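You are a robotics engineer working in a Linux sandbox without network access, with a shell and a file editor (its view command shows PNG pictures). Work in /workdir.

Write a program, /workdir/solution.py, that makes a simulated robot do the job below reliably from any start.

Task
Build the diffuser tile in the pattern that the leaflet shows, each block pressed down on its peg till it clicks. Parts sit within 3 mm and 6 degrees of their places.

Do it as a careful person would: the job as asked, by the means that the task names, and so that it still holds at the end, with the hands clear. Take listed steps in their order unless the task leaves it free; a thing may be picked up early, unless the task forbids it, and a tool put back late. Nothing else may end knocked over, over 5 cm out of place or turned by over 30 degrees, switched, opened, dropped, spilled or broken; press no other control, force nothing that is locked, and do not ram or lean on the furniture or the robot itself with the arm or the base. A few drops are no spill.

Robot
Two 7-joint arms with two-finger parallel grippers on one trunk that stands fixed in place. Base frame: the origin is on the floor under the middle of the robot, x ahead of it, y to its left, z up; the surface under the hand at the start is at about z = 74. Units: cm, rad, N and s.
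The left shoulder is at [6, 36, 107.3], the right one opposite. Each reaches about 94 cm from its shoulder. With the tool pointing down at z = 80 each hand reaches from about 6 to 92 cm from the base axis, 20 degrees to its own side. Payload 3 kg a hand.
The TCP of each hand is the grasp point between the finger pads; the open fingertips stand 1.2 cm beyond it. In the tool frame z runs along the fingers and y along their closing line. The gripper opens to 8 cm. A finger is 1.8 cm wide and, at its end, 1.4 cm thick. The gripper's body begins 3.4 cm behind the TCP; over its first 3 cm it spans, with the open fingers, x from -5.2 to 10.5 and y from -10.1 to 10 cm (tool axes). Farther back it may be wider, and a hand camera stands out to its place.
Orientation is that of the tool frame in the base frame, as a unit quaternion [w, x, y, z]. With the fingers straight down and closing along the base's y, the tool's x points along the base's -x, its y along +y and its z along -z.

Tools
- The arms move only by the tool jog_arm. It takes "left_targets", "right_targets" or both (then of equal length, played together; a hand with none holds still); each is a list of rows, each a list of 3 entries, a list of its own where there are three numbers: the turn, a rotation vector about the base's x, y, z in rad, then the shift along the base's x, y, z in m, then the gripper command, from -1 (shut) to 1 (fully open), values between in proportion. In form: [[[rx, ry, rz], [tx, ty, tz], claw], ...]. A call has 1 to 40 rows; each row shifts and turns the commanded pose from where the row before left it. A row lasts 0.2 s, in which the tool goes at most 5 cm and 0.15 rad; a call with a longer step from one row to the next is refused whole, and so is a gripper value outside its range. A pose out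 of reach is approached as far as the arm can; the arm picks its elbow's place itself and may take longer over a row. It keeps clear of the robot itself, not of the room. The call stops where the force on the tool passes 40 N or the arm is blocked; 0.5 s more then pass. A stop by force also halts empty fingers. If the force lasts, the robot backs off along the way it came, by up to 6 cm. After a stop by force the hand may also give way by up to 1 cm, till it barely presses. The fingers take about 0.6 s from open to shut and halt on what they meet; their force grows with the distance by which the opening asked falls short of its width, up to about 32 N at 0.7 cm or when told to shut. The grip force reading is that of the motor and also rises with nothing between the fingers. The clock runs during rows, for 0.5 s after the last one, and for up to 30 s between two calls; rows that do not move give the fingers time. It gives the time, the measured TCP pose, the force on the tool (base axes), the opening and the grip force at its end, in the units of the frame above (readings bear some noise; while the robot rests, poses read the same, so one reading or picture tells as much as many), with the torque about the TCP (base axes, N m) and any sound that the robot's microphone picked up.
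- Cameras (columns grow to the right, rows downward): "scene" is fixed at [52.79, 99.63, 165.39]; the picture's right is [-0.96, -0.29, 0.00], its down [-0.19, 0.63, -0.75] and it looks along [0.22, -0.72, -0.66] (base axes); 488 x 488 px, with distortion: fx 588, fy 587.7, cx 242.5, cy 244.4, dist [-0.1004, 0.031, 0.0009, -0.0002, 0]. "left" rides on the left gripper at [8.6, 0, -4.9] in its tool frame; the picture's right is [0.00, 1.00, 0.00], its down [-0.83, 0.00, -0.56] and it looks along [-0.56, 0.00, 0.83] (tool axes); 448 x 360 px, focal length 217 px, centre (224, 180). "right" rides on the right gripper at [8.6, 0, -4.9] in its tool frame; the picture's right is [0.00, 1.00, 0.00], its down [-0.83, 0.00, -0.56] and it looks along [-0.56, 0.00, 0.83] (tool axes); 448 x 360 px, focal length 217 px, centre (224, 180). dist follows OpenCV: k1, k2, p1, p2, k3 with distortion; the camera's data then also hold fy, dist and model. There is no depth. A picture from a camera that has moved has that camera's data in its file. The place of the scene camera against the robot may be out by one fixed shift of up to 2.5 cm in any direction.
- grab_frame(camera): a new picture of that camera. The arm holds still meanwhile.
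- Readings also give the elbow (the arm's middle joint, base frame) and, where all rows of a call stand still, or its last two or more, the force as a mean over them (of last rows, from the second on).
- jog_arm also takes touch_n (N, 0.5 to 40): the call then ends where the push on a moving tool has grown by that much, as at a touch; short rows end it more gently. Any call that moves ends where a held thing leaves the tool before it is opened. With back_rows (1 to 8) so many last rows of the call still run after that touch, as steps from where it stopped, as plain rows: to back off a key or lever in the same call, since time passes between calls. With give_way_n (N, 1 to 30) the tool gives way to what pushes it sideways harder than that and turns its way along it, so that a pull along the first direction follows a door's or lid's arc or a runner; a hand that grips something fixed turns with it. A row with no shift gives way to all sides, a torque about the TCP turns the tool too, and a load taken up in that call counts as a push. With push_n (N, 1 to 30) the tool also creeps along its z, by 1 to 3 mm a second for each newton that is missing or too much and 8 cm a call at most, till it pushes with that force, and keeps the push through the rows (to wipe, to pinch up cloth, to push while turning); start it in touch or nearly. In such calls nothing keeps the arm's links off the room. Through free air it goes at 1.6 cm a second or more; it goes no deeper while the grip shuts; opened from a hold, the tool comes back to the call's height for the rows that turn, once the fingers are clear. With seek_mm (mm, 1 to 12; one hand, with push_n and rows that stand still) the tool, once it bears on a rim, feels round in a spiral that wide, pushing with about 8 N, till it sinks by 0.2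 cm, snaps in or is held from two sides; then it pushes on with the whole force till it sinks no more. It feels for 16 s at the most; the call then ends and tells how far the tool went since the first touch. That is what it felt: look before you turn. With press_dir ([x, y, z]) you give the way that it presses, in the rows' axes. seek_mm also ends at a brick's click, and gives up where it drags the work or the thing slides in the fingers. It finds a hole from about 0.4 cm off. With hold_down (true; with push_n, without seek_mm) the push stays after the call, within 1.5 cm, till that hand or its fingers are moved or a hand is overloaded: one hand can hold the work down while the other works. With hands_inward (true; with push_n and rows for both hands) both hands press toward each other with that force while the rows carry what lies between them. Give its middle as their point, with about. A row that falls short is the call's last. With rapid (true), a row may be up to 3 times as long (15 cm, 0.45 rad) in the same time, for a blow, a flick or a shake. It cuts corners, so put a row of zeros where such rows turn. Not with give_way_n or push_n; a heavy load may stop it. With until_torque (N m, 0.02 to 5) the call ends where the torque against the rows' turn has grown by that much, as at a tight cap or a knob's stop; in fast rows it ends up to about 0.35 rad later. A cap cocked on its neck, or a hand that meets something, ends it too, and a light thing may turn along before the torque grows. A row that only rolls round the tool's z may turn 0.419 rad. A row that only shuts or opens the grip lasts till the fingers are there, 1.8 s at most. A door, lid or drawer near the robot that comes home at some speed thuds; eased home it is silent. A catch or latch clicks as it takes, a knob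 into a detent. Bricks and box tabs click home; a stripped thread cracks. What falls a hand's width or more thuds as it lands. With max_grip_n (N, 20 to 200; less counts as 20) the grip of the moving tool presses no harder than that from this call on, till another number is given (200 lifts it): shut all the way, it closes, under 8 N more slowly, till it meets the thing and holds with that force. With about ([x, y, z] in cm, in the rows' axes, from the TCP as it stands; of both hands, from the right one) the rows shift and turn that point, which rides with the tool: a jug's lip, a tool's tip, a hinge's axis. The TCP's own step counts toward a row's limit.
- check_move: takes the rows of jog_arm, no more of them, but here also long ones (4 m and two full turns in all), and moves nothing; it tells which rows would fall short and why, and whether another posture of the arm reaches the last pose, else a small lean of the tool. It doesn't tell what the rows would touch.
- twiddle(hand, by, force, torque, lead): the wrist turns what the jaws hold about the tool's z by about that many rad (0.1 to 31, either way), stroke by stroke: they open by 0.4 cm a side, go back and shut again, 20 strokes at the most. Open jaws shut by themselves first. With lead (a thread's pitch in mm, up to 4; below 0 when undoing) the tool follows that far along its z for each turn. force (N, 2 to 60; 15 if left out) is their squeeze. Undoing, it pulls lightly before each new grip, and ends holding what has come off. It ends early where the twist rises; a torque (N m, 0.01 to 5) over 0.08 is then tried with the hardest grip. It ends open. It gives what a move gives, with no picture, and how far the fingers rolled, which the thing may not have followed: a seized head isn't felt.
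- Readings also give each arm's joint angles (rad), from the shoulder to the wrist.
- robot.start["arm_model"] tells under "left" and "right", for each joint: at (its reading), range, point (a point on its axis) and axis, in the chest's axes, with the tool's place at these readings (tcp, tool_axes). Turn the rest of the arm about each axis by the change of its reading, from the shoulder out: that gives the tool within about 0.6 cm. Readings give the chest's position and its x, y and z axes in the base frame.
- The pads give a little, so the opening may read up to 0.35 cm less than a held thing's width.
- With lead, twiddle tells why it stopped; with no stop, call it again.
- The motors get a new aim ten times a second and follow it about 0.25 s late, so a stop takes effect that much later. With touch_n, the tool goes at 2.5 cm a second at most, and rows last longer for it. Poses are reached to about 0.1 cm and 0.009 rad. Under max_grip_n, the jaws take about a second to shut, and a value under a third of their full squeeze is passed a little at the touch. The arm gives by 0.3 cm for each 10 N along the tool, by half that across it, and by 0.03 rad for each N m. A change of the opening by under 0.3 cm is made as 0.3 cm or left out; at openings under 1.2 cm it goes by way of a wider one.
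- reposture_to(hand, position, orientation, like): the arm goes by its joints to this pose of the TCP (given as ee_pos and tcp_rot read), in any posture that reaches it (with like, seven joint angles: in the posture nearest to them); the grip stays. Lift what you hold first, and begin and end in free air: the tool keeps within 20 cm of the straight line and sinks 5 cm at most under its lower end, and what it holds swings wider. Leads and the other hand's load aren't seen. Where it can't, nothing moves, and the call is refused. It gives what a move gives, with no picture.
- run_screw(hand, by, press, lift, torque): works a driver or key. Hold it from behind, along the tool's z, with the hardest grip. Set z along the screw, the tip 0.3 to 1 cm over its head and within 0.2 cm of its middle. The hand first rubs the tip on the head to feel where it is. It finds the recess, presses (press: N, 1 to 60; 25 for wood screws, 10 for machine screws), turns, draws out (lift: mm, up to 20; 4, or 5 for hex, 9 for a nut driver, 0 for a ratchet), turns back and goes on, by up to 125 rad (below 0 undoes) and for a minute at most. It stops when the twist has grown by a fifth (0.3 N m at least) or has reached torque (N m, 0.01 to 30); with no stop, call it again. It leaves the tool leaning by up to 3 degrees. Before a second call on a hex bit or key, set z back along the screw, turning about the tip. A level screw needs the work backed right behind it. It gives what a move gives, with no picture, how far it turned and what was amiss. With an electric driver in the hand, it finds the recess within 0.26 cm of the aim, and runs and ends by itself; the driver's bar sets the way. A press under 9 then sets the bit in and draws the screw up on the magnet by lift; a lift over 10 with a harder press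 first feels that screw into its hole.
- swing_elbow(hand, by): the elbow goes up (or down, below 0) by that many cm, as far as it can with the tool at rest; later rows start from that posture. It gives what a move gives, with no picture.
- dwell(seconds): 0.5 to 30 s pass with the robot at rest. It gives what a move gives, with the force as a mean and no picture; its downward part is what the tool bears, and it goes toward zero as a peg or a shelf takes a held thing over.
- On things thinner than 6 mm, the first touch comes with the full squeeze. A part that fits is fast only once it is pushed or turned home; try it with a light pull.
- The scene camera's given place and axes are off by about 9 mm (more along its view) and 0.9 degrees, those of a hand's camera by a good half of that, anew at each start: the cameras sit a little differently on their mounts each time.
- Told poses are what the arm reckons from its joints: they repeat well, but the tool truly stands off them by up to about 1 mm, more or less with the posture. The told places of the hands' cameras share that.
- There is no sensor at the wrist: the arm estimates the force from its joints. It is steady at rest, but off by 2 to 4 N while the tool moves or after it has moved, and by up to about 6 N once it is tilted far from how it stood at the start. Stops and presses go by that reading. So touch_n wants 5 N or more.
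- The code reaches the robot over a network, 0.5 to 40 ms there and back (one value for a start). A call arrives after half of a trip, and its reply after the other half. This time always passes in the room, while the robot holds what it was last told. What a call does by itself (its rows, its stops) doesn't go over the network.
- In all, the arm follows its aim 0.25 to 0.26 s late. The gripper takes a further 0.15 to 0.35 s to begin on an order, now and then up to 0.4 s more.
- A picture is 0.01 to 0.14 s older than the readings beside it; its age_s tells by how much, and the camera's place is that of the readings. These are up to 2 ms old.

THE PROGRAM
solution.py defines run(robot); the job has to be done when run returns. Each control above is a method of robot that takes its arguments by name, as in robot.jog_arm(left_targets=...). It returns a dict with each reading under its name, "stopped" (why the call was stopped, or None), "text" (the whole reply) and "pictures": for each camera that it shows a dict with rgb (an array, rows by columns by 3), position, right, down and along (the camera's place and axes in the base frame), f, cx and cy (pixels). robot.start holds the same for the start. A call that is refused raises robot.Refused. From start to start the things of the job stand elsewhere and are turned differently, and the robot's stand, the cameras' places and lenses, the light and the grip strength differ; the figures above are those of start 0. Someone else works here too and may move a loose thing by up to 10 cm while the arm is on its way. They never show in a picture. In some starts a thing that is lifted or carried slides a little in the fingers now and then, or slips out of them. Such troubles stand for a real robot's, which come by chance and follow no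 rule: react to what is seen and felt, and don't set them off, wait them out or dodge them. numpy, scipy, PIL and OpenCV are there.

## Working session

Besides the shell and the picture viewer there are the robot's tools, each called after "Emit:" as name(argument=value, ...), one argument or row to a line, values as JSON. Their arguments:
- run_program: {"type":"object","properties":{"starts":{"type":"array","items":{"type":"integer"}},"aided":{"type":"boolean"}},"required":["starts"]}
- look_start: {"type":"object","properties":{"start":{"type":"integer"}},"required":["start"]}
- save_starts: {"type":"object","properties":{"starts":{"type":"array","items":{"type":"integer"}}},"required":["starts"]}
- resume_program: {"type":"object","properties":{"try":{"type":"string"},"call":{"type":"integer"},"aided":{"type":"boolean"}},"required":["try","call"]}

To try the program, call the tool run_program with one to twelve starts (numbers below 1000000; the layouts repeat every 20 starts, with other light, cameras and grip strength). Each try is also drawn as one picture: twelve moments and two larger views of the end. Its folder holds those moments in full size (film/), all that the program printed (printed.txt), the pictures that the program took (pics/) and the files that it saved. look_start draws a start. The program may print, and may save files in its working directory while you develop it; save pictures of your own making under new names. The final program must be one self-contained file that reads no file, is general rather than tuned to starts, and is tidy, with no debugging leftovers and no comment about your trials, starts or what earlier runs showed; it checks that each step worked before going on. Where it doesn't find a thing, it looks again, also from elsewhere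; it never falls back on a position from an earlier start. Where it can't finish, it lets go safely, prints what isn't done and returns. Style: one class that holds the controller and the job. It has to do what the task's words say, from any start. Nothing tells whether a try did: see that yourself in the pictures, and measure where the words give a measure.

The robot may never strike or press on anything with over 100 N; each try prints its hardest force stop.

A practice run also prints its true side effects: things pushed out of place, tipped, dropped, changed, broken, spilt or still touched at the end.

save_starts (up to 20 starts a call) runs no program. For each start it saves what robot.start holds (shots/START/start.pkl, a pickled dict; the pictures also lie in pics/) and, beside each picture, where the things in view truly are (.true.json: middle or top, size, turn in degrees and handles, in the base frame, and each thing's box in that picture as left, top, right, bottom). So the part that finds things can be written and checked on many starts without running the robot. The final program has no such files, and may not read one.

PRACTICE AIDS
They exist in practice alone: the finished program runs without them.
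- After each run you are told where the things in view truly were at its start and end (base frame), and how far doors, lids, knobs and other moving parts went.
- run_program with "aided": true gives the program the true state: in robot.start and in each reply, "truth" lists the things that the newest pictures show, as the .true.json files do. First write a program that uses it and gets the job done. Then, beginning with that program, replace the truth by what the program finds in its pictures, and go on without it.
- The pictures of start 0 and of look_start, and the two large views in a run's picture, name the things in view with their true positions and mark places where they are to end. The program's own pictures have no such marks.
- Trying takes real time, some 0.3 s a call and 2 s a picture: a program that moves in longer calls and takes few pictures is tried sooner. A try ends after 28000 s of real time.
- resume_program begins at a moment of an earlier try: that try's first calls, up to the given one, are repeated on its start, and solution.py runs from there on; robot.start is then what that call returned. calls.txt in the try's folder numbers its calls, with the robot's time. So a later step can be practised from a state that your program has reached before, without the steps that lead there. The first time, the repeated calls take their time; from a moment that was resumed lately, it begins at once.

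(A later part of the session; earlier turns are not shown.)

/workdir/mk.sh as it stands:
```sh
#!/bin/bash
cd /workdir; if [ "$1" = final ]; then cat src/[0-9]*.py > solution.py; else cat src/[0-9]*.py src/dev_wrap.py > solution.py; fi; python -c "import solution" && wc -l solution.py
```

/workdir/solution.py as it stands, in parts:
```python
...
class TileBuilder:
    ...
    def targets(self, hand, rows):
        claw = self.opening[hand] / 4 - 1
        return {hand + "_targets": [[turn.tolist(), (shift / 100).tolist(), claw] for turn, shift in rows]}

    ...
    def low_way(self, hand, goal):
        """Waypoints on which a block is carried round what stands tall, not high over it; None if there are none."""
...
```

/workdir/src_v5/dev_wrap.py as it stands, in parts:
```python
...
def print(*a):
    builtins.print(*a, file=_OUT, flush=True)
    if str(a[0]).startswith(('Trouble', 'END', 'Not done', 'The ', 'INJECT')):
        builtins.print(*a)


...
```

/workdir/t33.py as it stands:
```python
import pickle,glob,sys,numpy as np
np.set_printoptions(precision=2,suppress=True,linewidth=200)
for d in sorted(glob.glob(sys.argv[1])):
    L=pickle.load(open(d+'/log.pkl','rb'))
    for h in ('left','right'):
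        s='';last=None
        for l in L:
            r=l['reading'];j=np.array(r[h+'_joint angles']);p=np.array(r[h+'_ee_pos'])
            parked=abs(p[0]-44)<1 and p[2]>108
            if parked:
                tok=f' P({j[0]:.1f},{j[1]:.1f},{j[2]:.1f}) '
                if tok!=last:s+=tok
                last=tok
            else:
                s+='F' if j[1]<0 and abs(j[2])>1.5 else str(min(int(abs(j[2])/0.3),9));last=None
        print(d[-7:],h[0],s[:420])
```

Emit:
run_program(
  starts=[52,53,54,55,56,57,58,59],
  aided=true,
)

```text
start 52: the program ran to its end; ended at 1522 s after 808 calls; force stops 0; side effects: none; picture: runs/017_start52/film.png
truly, at the start (base frame, cm): tall walnut block middle [82.5, 26.5, 81.1], turned -97.0 degrees; tall walnut block middle [82.5, -4.5, 81.1], turned -90.0 degrees; tall walnut block middle [82.5, 33.8, 81.1], turned -92.0 degrees; long oak block middle [82.5, -11.8, 79.8], turned -95.0 degrees; long oak block middle [73.5, 26.5, 79.8], turned -86.0 degrees; long oak block middle [73.5, -4.5, 79.8], turned -89.0 degrees; long oak block middle [73.5, 33.8, 79.8], turned -85.0 degrees; medium cedar block middle [73.5, -11.8, 78.6], turned -87.0 degrees; medium cedar block middle [73.5, 41.0, 78.6], turned -97.0 degrees; medium cedar block middle [73.5, -19.0, 78.6], turned -89.0 degrees; medium cedar block middle [64.5, 26.5, 78.6], turned -93.0 degrees; short birch block middle [64.5, -4.5, 77.3], turned -98.0 degrees; short birch block middle [64.5, 33.8, 77.3], turned -95.0 degrees; short birch block middle [64.5, -11.8, 77.3], turned -94.0 degrees; short birch block middle [64.5, 41.0, 77.3], turned -91.0 degrees; diffuser board middle [72.0, 11.0, 75.3], turned -90.0 degrees
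truly, at the end (base frame, cm): tall walnut block middle [72.8, 13.1, 82.9], turned -180.0 degrees; tall walnut block middle [77.1, 4.5, 82.9], turned -90.0 degrees; tall walnut block middle [81.4, 17.4, 82.9], turned 0.0 degrees; long oak block middle [68.5, 4.5, 81.7], turned -90.0 degrees; long oak block middle [77.1, 13.1, 81.7], turned 90.0 degrees; long oak block middle [81.4, 8.8, 81.7], turned -180.0 degrees; long oak block middle [68.5, 17.4, 81.7], turned 180.0 degrees; medium cedar block middle [72.8, 8.8, 80.4], turned -1.0 degrees; medium cedar block middle [77.1, 17.4, 80.4], turned 0.0 degrees; medium cedar block middle [68.5, 13.1, 80.4], turned -90.0 degrees; medium cedar block middle [81.4, 4.5, 80.4], turned 180.0 degrees; short birch block middle [68.5, 8.8, 79.2], turned -90.0 degrees; short birch block middle [81.4, 13.1, 79.2], turned -90.0 degrees; short birch block middle [72.8, 4.5, 79.2], turned -180.0 degrees; short birch block middle [72.8, 17.4, 79.2], turned -180.0 degrees; reel deck rewind button middle [54.0, 77.5, 89.4], slid to -0.0 (shut 0.0, open 0.2)
truly, parts that move: reel deck rewind button slides from 0 (shut) to 2 (open) mm: -0 at the start, -0 to -0 on the way, -0 at the end
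INJECT drop at [72.78  8.79 91.15] row 35 of 37
Trouble: a block slipped out of the fingers
INJECT drop at [68.36 33.32 86.16] row 4 of 21
Trouble: a block slipped out of the fingers
INJECT drop at [76.47 15.49 95.63] row 28 of 30
Trouble: a block slipped out of the fingers
Trouble: a block slipped out of the fingers
Trouble: a block slipped out of the fingers
Trouble: a block slipped out of the fingers
INJECT drop at [82.46 26.28 88.11] row 1 of 35
Trouble: a block slipped out of the fingers
The tile is built.
END seated 15 calls 808 views 227 real 1493 cpu 229

start 53: the program ran to its end; ended at 1118 s after 609 calls; force stops 0; side effects: none; picture: runs/017_start53/film.png
truly, at the start (base frame, cm): tall walnut block middle [82.5, 26.5, 81.1], turned -97.0 degrees; tall walnut block middle [82.5, -4.5, 81.1], turned -90.0 degrees; tall walnut block middle [82.5, 33.8, 81.1], turned -92.0 degrees; long oak block middle [82.5, -11.8, 79.8], turned -95.0 degrees; long oak block middle [73.5, 26.5, 79.8], turned -86.0 degrees; long oak block middle [73.5, -4.5, 79.8], turned -89.0 degrees; long oak block middle [73.5, 33.8, 79.8], turned -85.0 degrees; medium cedar block middle [73.5, -11.8, 78.6], turned -87.0 degrees; medium cedar block middle [73.5, 41.0, 78.6], turned -97.0 degrees; medium cedar block middle [73.5, -19.0, 78.6], turned -89.0 degrees; medium cedar block middle [64.5, 26.5, 78.6], turned -93.0 degrees; short birch block middle [64.5, -4.5, 77.3], turned -98.0 degrees; short birch block middle [64.5, 33.8, 77.3], turned -95.0 degrees; short birch block middle [64.5, -11.8, 77.3], turned -94.0 degrees; short birch block middle [64.5, 41.0, 77.3], turned -91.0 degrees; diffuser board middle [72.0, 11.0, 75.3], turned -90.0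 degrees
truly, at the end (base frame, cm): tall walnut block middle [72.8, 13.2, 82.9], turned 0.0 degrees; tall walnut block middle [77.1, 4.6, 82.9], turned -90.0 degrees; tall walnut block middle [81.4, 17.5, 82.9], turned -89.0 degrees; long oak block middle [68.5, 4.6, 81.7], turned -90.0 degrees; long oak block middle [77.1, 13.2, 81.7], turned -90.0 degrees; long oak block middle [81.4, 8.9, 81.7], turned -180.0 degrees; long oak block middle [68.5, 17.5, 81.7], turned 180.0 degrees; medium cedar block middle [72.8, 8.9, 80.4], turned 0.0 degrees; medium cedar block middle [77.1, 17.5, 80.4], turned 0.0 degrees; medium cedar block middle [68.5, 13.2, 80.4], turned -90.0 degrees; medium cedar block middle [81.4, 4.6, 80.4], turned -180.0 degrees; short birch block middle [68.5, 8.9, 79.2], turned -90.0 degrees; short birch block middle [81.4, 13.2, 79.2], turned -91.0 degrees; short birch block middle [72.8, 4.6, 79.2], turned -90.0 degrees; short birch block middle [72.8, 17.5, 79.2], turned -90.0 degrees
INJECT drop at [68.54  8.98 84.08] row 12 of 13
Trouble: a block slipped out of the fingers
INJECT drop at [ 59.59 -11.24  81.23] row 9 of 35
Trouble: a block slipped out of the fingers
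Trouble: a block slipped out of the fingers
INJECT drop at [81.33 17.58 98.08] row 16 of 19
Trouble: a block slipped out of the fingers
INJECT drop at [76.98  4.65 98.17] row 16 of 16
Trouble: a block slipped out of the fingers
The tile is built.
END seated 15 calls 609 views 155 real 1173 cpu 176

start 54: the program ran to its end; ended at 866 s after 461 calls; force stops 0; side effects: none; picture: runs/017_start54/film.png
truly, at the start (base frame, cm): tall walnut block middle [82.5, 26.5, 81.1], turned -97.0 degrees; tall walnut block middle [82.5, -4.5, 81.1], turned -90.0 degrees; tall walnut block middle [82.5, 33.8, 81.1], turned -92.0 degrees; long oak block middle [82.5, -11.8, 79.8], turned -95.0 degrees; long oak block middle [73.5, 26.5, 79.8], turned -86.0 degrees; long oak block middle [73.5, -4.5, 79.8], turned -89.0 degrees; long oak block middle [73.5, 33.8, 79.8], turned -85.0 degrees; medium cedar block middle [73.5, -11.8, 78.6], turned -87.0 degrees; medium cedar block middle [73.5, 41.0, 78.6], turned -97.0 degrees; medium cedar block middle [73.5, -19.0, 78.6], turned -89.0 degrees; medium cedar block middle [64.5, 26.5, 78.6], turned -93.0 degrees; short birch block middle [64.5, -4.5, 77.3], turned -98.0 degrees; short birch block middle [64.5, 33.8, 77.3], turned -95.0 degrees; short birch block middle [64.5, -11.8, 77.3], turned -94.0 degrees; short birch block middle [64.5, 41.0, 77.3], turned -91.0 degrees; reel deck speed knob middle [29.5, 77.5, 90.0], turned to 0.0 degrees (shut 0.0, open 60.0)
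truly, at the end (base frame, cm): tall walnut block middle [72.8, 13.1, 82.9], turned 0.0 degrees; tall walnut block middle [77.1, 4.5, 82.9], turned -90.0 degrees; tall walnut block middle [81.4, 17.4, 82.9], turned -90.0 degrees; long oak block middle [68.5, 4.5, 81.7], turned -90.0 degrees; long oak block middle [77.1, 13.1, 81.7], turned -180.0 degrees; long oak block middle [81.4, 8.8, 81.7], turned -90.0 degrees; medium cedar block middle [72.8, 8.8, 80.4], turned 0.0 degrees; medium cedar block middle [77.1, 17.4, 80.4], turned 0.0 degrees; medium cedar block middle [81.4, 4.5, 80.4], turned 180.0 degrees; short birch block middle [81.4, 13.1, 79.2], turned -90.0 degrees; short birch block middle [72.8, 4.5, 79.2], turned -180.0 degrees; short birch block middle [72.8, 17.4, 79.2], turned 90.0 degrees
truly, parts that move: reel deck speed knob turns from 0 (shut) to 60 (open) degrees: 0 at the start, 0 to 0 on the way, 0 at the end; reel deck rewind button slides from 0 (shut) to 2 (open) mm: -0 at the start, -0 to -0 on the way, -0 at the end
INJECT drop at [59.5  41.13 81.65] row 18 of 38
Trouble: a block slipped out of the fingers
INJECT drop at [67.56 41.17 83.34] row 10 of 40
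Trouble: a block slipped out of the fingers
The tile is built.
END seated 15 calls 461 views 98 real 949 cpu 114

start 55: the program ran to its end; ended at 1687 s after 881 calls; force stops 0; side effects: none; picture: runs/017_start55/film.png
truly, at the start (base frame, cm): tall walnut block middle [82.5, 26.5, 81.1], turned -97.0 degrees; tall walnut block middle [82.5, -4.5, 81.1], turned -90.0 degrees; tall walnut block middle [82.5, 33.8, 81.1], turned -92.0 degrees; long oak block middle [82.5, -11.8, 79.8], turned -95.0 degrees; long oak block middle [73.5, 26.5, 79.8], turned -86.0 degrees; long oak block middle [73.5, -4.5, 79.8], turned -89.0 degrees; long oak block middle [73.5, 33.8, 79.8], turned -85.0 degrees; medium cedar block middle [73.5, -11.8, 78.6], turned -87.0 degrees; medium cedar block middle [73.5, 41.0, 78.6], turned -97.0 degrees; medium cedar block middle [73.5, -19.0, 78.6], turned -89.0 degrees; medium cedar block middle [64.5, 26.5, 78.6], turned -93.0 degrees; short birch block middle [64.5, -4.5, 77.3], turned -98.0 degrees; short birch block middle [64.5, 33.8, 77.3], turned -95.0 degrees; short birch block middle [64.5, -11.8, 77.3], turned -94.0 degrees; short birch block middle [64.5, 41.0, 77.3], turned -91.0 degrees; red patch plug middle [80.2, 51.4, 74.7], turned 180.0 degrees
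truly, at the end (base frame, cm): tall walnut block middle [72.8, 13.2, 82.9], turned 0.0 degrees; tall walnut block middle [77.1, 4.6, 82.9], turned -90.0 degrees; tall walnut block middle [81.4, 17.5, 82.9], turned -90.0 degrees; long oak block middle [68.5, 4.6, 81.7], turned -90.0 degrees; long oak block middle [77.1, 13.2, 81.7], turned -180.0 degrees; long oak block middle [81.4, 8.9, 81.7], turned 90.0 degrees; long oak block middle [68.5, 17.5, 81.7], turned -1.0 degrees; medium cedar block middle [72.8, 8.9, 80.4], turned 0.0 degrees; medium cedar block middle [77.1, 17.5, 80.4], turned -1.0 degrees; medium cedar block middle [81.4, 4.6, 80.4], turned -90.0 degrees; medium cedar block middle [68.5, 13.2, 80.4], turned -90.0 degrees; short birch block middle [68.5, 8.9, 79.2], turned -90.0 degrees; short birch block middle [81.4, 13.2, 79.2], turned 90.0 degrees; short birch block middle [72.8, 4.6, 79.2], turned -180.0 degrees; short birch block middle [72.8, 17.5, 79.2], turned 180.0 degrees; reel deck rewind button middle [54.0, 77.5, 89.4], slid to -0.0 (shut 0.0, open 0.2)
truly, parts that move: reel deck rewind button slides from 0 (shut) to 2 (open) mm: -0 at the start, -0 to -0 on the way, -0 at the end
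INJECT drop at [63.71 33.02 86.94] row 27 of 38
Trouble: a block slipped out of the fingers
INJECT drop at [59.59 14.95 84.26] row 18 of 25
Trouble: a block slipped out of the fingers
INJECT drop at [64.6  26.53 82.98] row 2 of 30
Trouble: a block slipped out of the fingers
INJECT drop at [59.58 21.11 83.22] row 20 of 29
Trouble: a block slipped out of the fingers
INJECT drop at [ 68.04 -19.4   83.28] row 5 of 28
Trouble: a block slipped out of the fingers
INJECT drop at [72.28 -5.3  86.43] row 19 of 34
Trouble: a block slipped out of the fingers
INJECT drop at [68.59 33.42 85.83] row 4 of 35
Trouble: a block slipped out of the fingers
INJECT drop at [66.09 32.33 85.71] row 3 of 21
Trouble: a block slipped out of the fingers
The tile is built.
END seated 15 calls 881 views 247 real 1661 cpu 282

start 56: the program ran to its end; ended at 2974 s after 1530 calls; force stops 0; side effects: none; picture: runs/017_start56/film.png
truly, at the start (base frame, cm): tall walnut block middle [82.5, 26.5, 81.1], turned -97.0 degrees; tall walnut block middle [82.5, -4.5, 81.1], turned -90.0 degrees; tall walnut block middle [82.5, 33.8, 81.1], turned -92.0 degrees; long oak block middle [82.5, -11.8, 79.8], turned -95.0 degrees; long oak block middle [73.5, 26.5, 79.8], turned -86.0 degrees; long oak block middle [73.5, -4.5, 79.8], turned -89.0 degrees; long oak block middle [73.5, 33.8, 79.8], turned -85.0 degrees; medium cedar block middle [73.5, -11.8, 78.6], turned -87.0 degrees; medium cedar block middle [73.5, 41.0, 78.6], turned -97.0 degrees; medium cedar block middle [73.5, -19.0, 78.6], turned -89.0 degrees; medium cedar block middle [64.5, 26.5, 78.6], turned -93.0 degrees; short birch block middle [64.5, -4.5, 77.3], turned -98.0 degrees; short birch block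 middle [64.5, 33.8, 77.3], turned -95.0 degrees; short birch block middle [64.5, -11.8, 77.3], turned -94.0 degrees; short birch block middle [64.5, 41.0, 77.3], turned -91.0 degrees; reel deck speed knob middle [29.5, 77.5, 90.0], turned to 0.0 degrees (shut 0.0, open 60.0)
truly, at the end (base frame, cm): tall walnut block middle [72.8, 13.2, 82.9], turned 0.0 degrees; tall walnut block middle [77.1, 4.6, 82.9], turned -90.0 degrees; tall walnut block middle [81.4, 17.4, 82.9], turned 0.0 degrees; long oak block middle [68.5, 4.6, 81.7], turned 0.0 degrees; long oak block middle [77.1, 13.2, 81.7], turned -1.0 degrees; long oak block middle [81.4, 8.8, 81.7], turned -180.0 degrees; long oak block middle [68.5, 17.5, 81.7], turned 0.0 degrees; medium cedar block middle [72.8, 8.9, 80.4], turned -1.0 degrees; medium cedar block middle [81.4, 4.5, 80.4], turned 0.0 degrees; medium cedar block middle [68.5, 13.2, 80.4], turned 90.0 degrees; medium cedar block middle [77.1, 17.5, 80.4], turned -90.0 degrees; short birch block middle [68.5, 8.9, 79.2], turned -90.0 degrees; short birch block middle [81.4, 13.1, 79.2], turned -90.0 degrees; short birch block middle [72.8, 4.6, 79.2], turned 90.0 degrees; short birch block middle [72.8, 17.5, 79.2], turned 180.0 degrees
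truly, parts that move: reel deck speed knob turns from 0 (shut) to 60 (open) degrees: 0 at the start, 0 to 0 on the way, 0 at the end; reel deck rewind button slides from 0 (shut) to 2 (open) mm: -0 at the start, -0 to -0 on the way, -0 at the end
INJECT drop at [64.55 -4.55 81.35] row 11 of 13
Trouble: a block slipped out of the fingers
INJECT drop at [61.61 -1.25 86.25] row 22 of 30
Trouble: a block slipped out of the fingers
Trouble: a birch block is no longer where it was
INJECT drop at [74.34 18.14 88.29] row 38 of 40
Trouble: a block slipped out of the fingers
INJECT drop at [61.11  8.08 83.92] row 8 of 22
Trouble: a block slipped out of the fingers
Trouble: a block slipped out of the fingers
INJECT drop at [72.88  8.85 89.31] row 36 of 36
Trouble: a block slipped out of the fingers
Trouble: a block slipped out of the fingers
INJECT drop at [64.   11.68 90.6 ] row 39 of 40
Trouble: a block slipped out of the fingers
INJECT drop at [69.79 -1.3  93.22] row 16 of 20
Trouble: a block slipped out of the fingers
INJECT drop at [68.53 -8.61 84.38] row 12 of 20
Trouble: a block slipped out of the fingers
INJECT drop at [68.15  1.68 93.1 ] row 14 of 16
Trouble: a block slipped out of the fingers
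INJECT drop at [ 67.09 -11.32  83.26] row 12 of 25
Trouble: a block slipped out of the fingers
INJECT drop at [67.72 -1.21 93.22] row 25 of 29
Trouble: a block slipped out of the fingers
INJECT drop at [67.74 -1.28 89.05] row 1 of 8
Trouble: a block slipped out of the fingers
INJECT drop at [68.46  4.65 93.41] row 8 of 10
Trouble: a block slipped out of the fingers
Trouble: a block slipped out of the fingers
Trouble: a block slipped out of the fingers
INJECT drop at [77.08 13.14 95.69] row 27 of 28
Trouble: a block slipped out of the fingers
INJECT drop at [82.59 33.81 89.09] row 4 of 17
Trouble: a block slipped out of the fingers
The tile is built.
END seated 15 calls 1530 views 493 real 2715 cpu 584

start 57: the program ran to its end; ended at 1530 s after 838 calls; force stops 0; side effects: none; picture: runs/017_start57/film.png
truly, at the start (base frame, cm): tall walnut block middle [82.5, 26.5, 81.1], turned -97.0 degrees; tall walnut block middle [82.5, -4.5, 81.1], turned -90.0 degrees; tall walnut block middle [82.5, 33.8, 81.1], turned -92.0 degrees; long oak block middle [82.5, -11.8, 79.8], turned -95.0 degrees; long oak block middle [73.5, 26.5, 79.8], turned -86.0 degrees; long oak block middle [73.5, -4.5, 79.8], turned -89.0 degrees; long oak block middle [73.5, 33.8, 79.8], turned -85.0 degrees; medium cedar block middle [73.5, -11.8, 78.6], turned -87.0 degrees; medium cedar block middle [73.5, 41.0, 78.6], turned -97.0 degrees; medium cedar block middle [73.5, -19.0, 78.6], turned -89.0 degrees; medium cedar block middle [64.5, 26.5, 78.6], turned -93.0 degrees; short birch block middle [64.5, -4.5, 77.3], turned -98.0 degrees; short birch block middle [64.5, 33.8, 77.3], turned -95.0 degrees; short birch block middle [64.5, -11.8, 77.3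], turned -94.0 degrees; short birch block middle [64.5, 41.0, 77.3], turned -91.0 degrees; blue patch plug middle [80.2, -29.4, 74.7], turned 0.0 degrees
truly, at the end (base frame, cm): tall walnut block middle [72.8, 13.2, 82.9], turned 0.0 degrees; tall walnut block middle [77.1, 4.6, 82.9], turned -90.0 degrees; tall walnut block middle [81.4, 17.5, 82.9], turned 90.0 degrees; long oak block middle [68.5, 4.6, 81.7], turned -90.0 degrees; long oak block middle [77.1, 13.2, 81.7], turned -90.0 degrees; long oak block middle [81.4, 8.9, 81.7], turned -90.0 degrees; long oak block middle [68.5, 17.5, 81.7], turned -180.0 degrees; medium cedar block middle [72.8, 8.9, 80.4], turned 0.0 degrees; medium cedar block middle [77.1, 17.5, 80.4], turned 0.0 degrees; medium cedar block middle [68.5, 13.2, 80.4], turned -90.0 degrees; medium cedar block middle [81.4, 4.6, 80.4], turned 180.0 degrees; short birch block middle [68.5, 8.9, 79.2], turned -90.0 degrees; short birch block middle [81.4, 13.2, 79.2], turned 89.0 degrees; short birch block middle [72.8, 4.6, 79.2], turned 90.0 degrees; short birch block middle [72.8, 17.5, 79.2], turned 180.0 degrees; reel deck rewind button middle [54.0, 77.5, 89.4], slid to -0.0 (shut 0.0, open 0.2)
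truly, parts that move: reel deck rewind button slides from 0 (shut) to 2 (open) mm: -0 at the start, -0 to -0 on the way, -0 at the end
INJECT drop at [59.55 -3.31 81.42] row 17 of 33
Trouble: a block slipped out of the fingers
INJECT drop at [71.32 17.8  86.34] row 16 of 23
Trouble: a block slipped out of the fingers
INJECT drop at [67.77 41.28 83.12] row 13 of 40
Trouble: a block slipped out of the fingers
INJECT drop at [77.31 13.17 96.22] row 16 of 17
Trouble: a block slipped out of the fingers
INJECT drop at [82.01 25.08 98.25] row 12 of 19
Trouble: a block slipped out of the fingers
INJECT drop at [81.99 24.95 92.37] row 16 of 23
Trouble: a block slipped out of the fingers
INJECT drop at [82.65 -4.52 88.29] row 2 of 16
Trouble: a block slipped out of the fingers
INJECT drop at [82.61 -4.65 88.37] row 2 of 16
Trouble: a block slipped out of the fingers
The tile is built.
END seated 15 calls 838 views 218 real 1537 cpu 230

start 58: the program ran to its end; ended at 1871 s after 971 calls; force stops 0; side effects: none; picture: runs/017_start58/film.png
truly, at the start (base frame, cm): tall walnut block middle [82.5, 26.5, 81.1], turned -97.0 degrees; tall walnut block middle [82.5, -4.5, 81.1], turned -90.0 degrees; tall walnut block middle [82.5, 33.8, 81.1], turned -92.0 degrees; long oak block middle [82.5, -11.8, 79.8], turned -95.0 degrees; long oak block middle [73.5, 26.5, 79.8], turned -86.0 degrees; long oak block middle [73.5, -4.5, 79.8], turned -89.0 degrees; long oak block middle [73.5, 33.8, 79.8], turned -85.0 degrees; medium cedar block middle [73.5, -11.8, 78.6], turned -87.0 degrees; medium cedar block middle [73.5, 41.0, 78.6], turned -97.0 degrees; medium cedar block middle [73.5, -19.0, 78.6], turned -89.0 degrees; medium cedar block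 middle [64.5, 26.5, 78.6], turned -93.0 degrees; short birch block middle [64.5, -4.5, 77.3], turned -98.0 degrees; short birch block middle [64.5, 33.8, 77.3], turned -95.0 degrees; short birch block middle [64.5, -11.8, 77.3], turned -94.0 degrees; short birch block middle [64.5, 41.0, 77.3], turned -91.0 degrees; diffuser board middle [72.0, 11.0, 75.3], turned -90.0 degrees
truly, at the end (base frame, cm): tall walnut block middle [72.8, 13.2, 82.9], turned 1.0 degrees; tall walnut block middle [77.1, 4.6, 82.9], turned -90.0 degrees; tall walnut block middle [81.4, 17.5, 82.9], turned -89.0 degrees; long oak block middle [68.5, 4.6, 81.7], turned -90.0 degrees; long oak block middle [77.1, 13.2, 81.7], turned -179.0 degrees; long oak block middle [81.4, 8.9, 81.7], turned -179.0 degrees; long oak block middle [68.5, 17.5, 81.7], turned -179.0 degrees; medium cedar block middle [72.8, 8.9, 80.4], turned 0.0 degrees; medium cedar block middle [68.5, 13.2, 80.4], turned -89.0 degrees; medium cedar block middle [81.4, 4.6, 80.4], turned -90.0 degrees; medium cedar block middle [77.1, 17.5, 80.4], turned -179.0 degrees; short birch block middle [68.5, 8.9, 79.2], turned 90.0 degrees; short birch block middle [81.4, 13.2, 79.2], turned 90.0 degrees; short birch block middle [72.8, 4.6, 79.2], turned -180.0 degrees; short birch block middle [72.8, 17.5, 79.2], turned -179.0 degrees
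INJECT drop at [67.9   6.04 84.18] row 11 of 13
Trouble: a block slipped out of the fingers
INJECT drop at [59.68  4.2  82.03] row 10 of 22
Trouble: a block slipped out of the fingers
Trouble: a birch block is not where it seemed to be
INJECT drop at [59.58 27.06 82.86] row 15 of 28
Trouble: a block slipped out of the fingers
INJECT drop at [68.63 12.83 88.56] row 28 of 29
Trouble: a block slipped out of the fingers
INJECT drop at [73.62 26.29 86.45] row 4 of 30
Trouble: a block slipped out of the fingers
INJECT drop at [73.84 25.08 87.45] row 13 of 32
Trouble: a block slipped out of the fingers
INJECT drop at [81.42 17.43 98.66] row 18 of 19
Trouble: a block slipped out of the fingers
The tile is built.
END seated 15 calls 971 views 264 real 1896 cpu 336

start 59: the program ran to its end; ended at 641 s after 349 calls; force stops 0; side effects: none; picture: runs/017_start59/film.png
truly, at the start (base frame, cm): tall walnut block middle [82.5, 26.5, 81.1], turned -97.0 degrees; tall walnut block middle [82.5, -4.5, 81.1], turned -90.0 degrees; tall walnut block middle [82.5, 33.8, 81.1], turned -92.0 degrees; long oak block middle [82.5, -11.8, 79.8], turned -95.0 degrees; long oak block middle [73.5, 26.5, 79.8], turned -86.0 degrees; long oak block middle [73.5, -4.5, 79.8], turned -89.0 degrees; long oak block middle [73.5, 33.8, 79.8], turned -85.0 degrees; medium cedar block middle [73.5, -11.8, 78.6], turned -87.0 degrees; medium cedar block middle [73.5, 41.0, 78.6], turned -97.0 degrees; medium cedar block middle [73.5, -19.0, 78.6], turned -89.0 degrees; medium cedar block middle [64.5, 26.5, 78.6], turned -93.0 degrees; short birch block middle [64.5, -4.5, 77.3], turned -98.0 degrees; short birch block middle [64.5, 33.8, 77.3], turned -95.0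 degrees; short birch block middle [64.5, -11.8, 77.3], turned -94.0 degrees; short birch block middle [64.5, 41.0, 77.3], turned -91.0 degrees; diffuser back plate middle [75.0, 11.0, 77.2], turned -90.0 degrees
truly, at the end (base frame, cm): tall walnut block middle [72.8, 13.2, 82.9], turned 0.0 degrees; tall walnut block middle [77.1, 4.6, 82.9], turned -92.0 degrees; tall walnut block middle [81.4, 17.5, 82.9], turned -90.0 degrees; long oak block middle [68.5, 4.6, 81.7], turned -90.0 degrees; long oak block middle [77.1, 13.2, 81.7], turned -180.0 degrees; long oak block middle [81.4, 8.9, 81.7], turned -90.0 degrees; long oak block middle [68.5, 17.5, 81.7], turned -180.0 degrees; medium cedar block middle [72.8, 8.9, 80.4], turned 0.0 degrees; medium cedar block middle [77.1, 17.5, 80.4], turned 0.0 degrees; medium cedar block middle [68.5, 13.2, 80.4], turned -90.0 degrees; medium cedar block middle [81.4, 4.6, 80.4], turned 180.0 degrees; short birch block middle [68.5, 8.9, 79.2], turned -90.0 degrees; short birch block middle [81.4, 13.2, 79.2], turned -90.0 degrees; short birch block middle [72.8, 4.6, 79.2], turned -180.0 degrees; short birch block middle [72.8, 17.5, 79.2], turned -180.0 degrees
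The tile is built.
END seated 15 calls 349 views 56 real 744 cpu 44
```

```bash
cd /workdir && rm -rf src_v5 && cp -r src src_v5 && ./mk.sh final && python - <<'E'
import ast,re,collections
s=open('solution.py').read();T=ast.parse(s)
names=collections.Counter(re.findall(r'\w+',s))
for n in ast.walk(T):
    if isinstance(n,ast.FunctionDef) and names[n.name]<2:print('unused def',n.name)
    if isinstance(n,ast.FunctionDef):
        st={x.id for x in ast.walk(n) if isinstance(x,ast.Name) and isinstance(x.ctx,ast.Store)}|{a.arg for a in n.args.args}
        ld={x.id for x in ast.walk(n) if isinstance(x,ast.Name) and isinstance(x.ctx,ast.Load)}
        u=st-ld-{'_'}
        if u:print('unused local',n.name,u)
for n in T.body:
    if isinstance(n,ast.Assign):
        for x in ast.walk(n.targets[0]):
            if isinstance(x,ast.Name) and names[x.id]<2:print('unused const',x.id)
L=s.splitlines();print(collections.Counter(min(len(l)//10*10,170) for l in L if len(l)>110))
print('nodoc',[n.name for n in ast.walk(T) if isinstance(n,ast.FunctionDef) and not ast.get_docstring(n) and n.end_lineno-n.lineno>4])
E
which black ruff yapf autopep8; grep -c "low_way.*None" runs/017_*/trace.txt | tr '\n' ' '; grep -c "low_way" runs/017_*/trace.txt | tr '\n' ' '; python t33.py 'runs/017_*' | grep -c F
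```

```text
1691 solution.py
unused def __init__
unused local first_hit {'self'}
unused local edge_maps {'self'}
unused local likeness {'self'}
Counter({110: 89, 120: 53, 130: 24, 140: 5, 150: 2})
nodoc ['__init__', 'box_edges', 'view_of', 'run', 'misses', 'fit', 'moves', 'misses']
runs/017_start52/trace.txt:0 runs/017_start53/trace.txt:0 runs/017_start54/trace.txt:0 runs/017_start55/trace.txt:0 runs/017_start56/trace.txt:0 runs/017_start57/trace.txt:0 runs/017_start58/trace.txt:1 runs/017_start59/trace.txt:0 runs/017_start52/trace.txt:22 runs/017_start53/trace.txt:18 runs/017_start54/trace.txt:18 runs/017_start55/trace.txt:25 runs/017_start56/trace.txt:31 runs/017_start57/trace.txt:25 runs/017_start58/trace.txt:26 runs/017_start59/trace.txt:16 1which: no black in (/usr/local/sbin:/usr/local/bin:/usr/sbin:/usr/bin:/sbin:/bin)
which: no ruff in (/usr/local/sbin:/usr/local/bin:/usr/sbin:/usr/bin:/sbin:/bin)
which: no yapf in (/usr/local/sbin:/usr/local/bin:/usr/sbin:/usr/bin:/sbin:/bin)
which: no autopep8 in (/usr/local/sbin:/usr/local/bin:/usr/sbin:/usr/bin:/sbin:/bin)
```

```bash
cd /workdir && ls && cat mk.sh && wc -l src/*.py solution.py && diff -rq src src_v5
```

```text
bad.pkl
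bad0.pkl
bad1.pkl
drops.pkl
fit0.py
holes.pkl
insp
insp.py
insp.txt
joints.pkl
lib0.py
mk.sh
mont.py
o0
o1
off.py
off2.py
pics
runs
shots
show.py
sim.py
solution.py
src
src_v1
src_v2
src_v3
src_v4
src_v5
start0
t1.py
t10.py
t11.py
t12.py
t13.py
t14.py
t15.py
t16.py
t17.py
t18.py
t19.py
t2.py
t20.py
t21.py
t22.py
t23.py
t24.py
t25.py
t26.py
t27.py
t28.py
t29.py
t3.py
t30.py
t31.py
t32.py
t33.py
t34.py
t35.py
t36.py
t37.py
t38.py
t39.py
t4.py
t40.py
t5.py
t6.py
t7.py
t8.py
t9.py
trace.txt
v
worse0.pkl
worse1.pkl
worse3.pkl
#!/bin/bash
cd /workdir; if [ "$1" = final ]; then cat src/[0-9]*.py > solution.py; else cat src/[0-9]*.py src/dev_wrap.py > solution.py; fi; python -c "import solution" && wc -l solution.py
    64 src/00_head.py
   267 src/10_motion.py
   169 src/20_geometry.py
   177 src/30_vision.py
   126 src/40_plate.py
    80 src/45_leaflet.py
   299 src/50_blocks.py
   240 src/60_plan.py
   269 src/70_job.py
    35 src/dev_collect.py
   143 src/dev_wrap.py
  1691 solution.py
  3560 total
```

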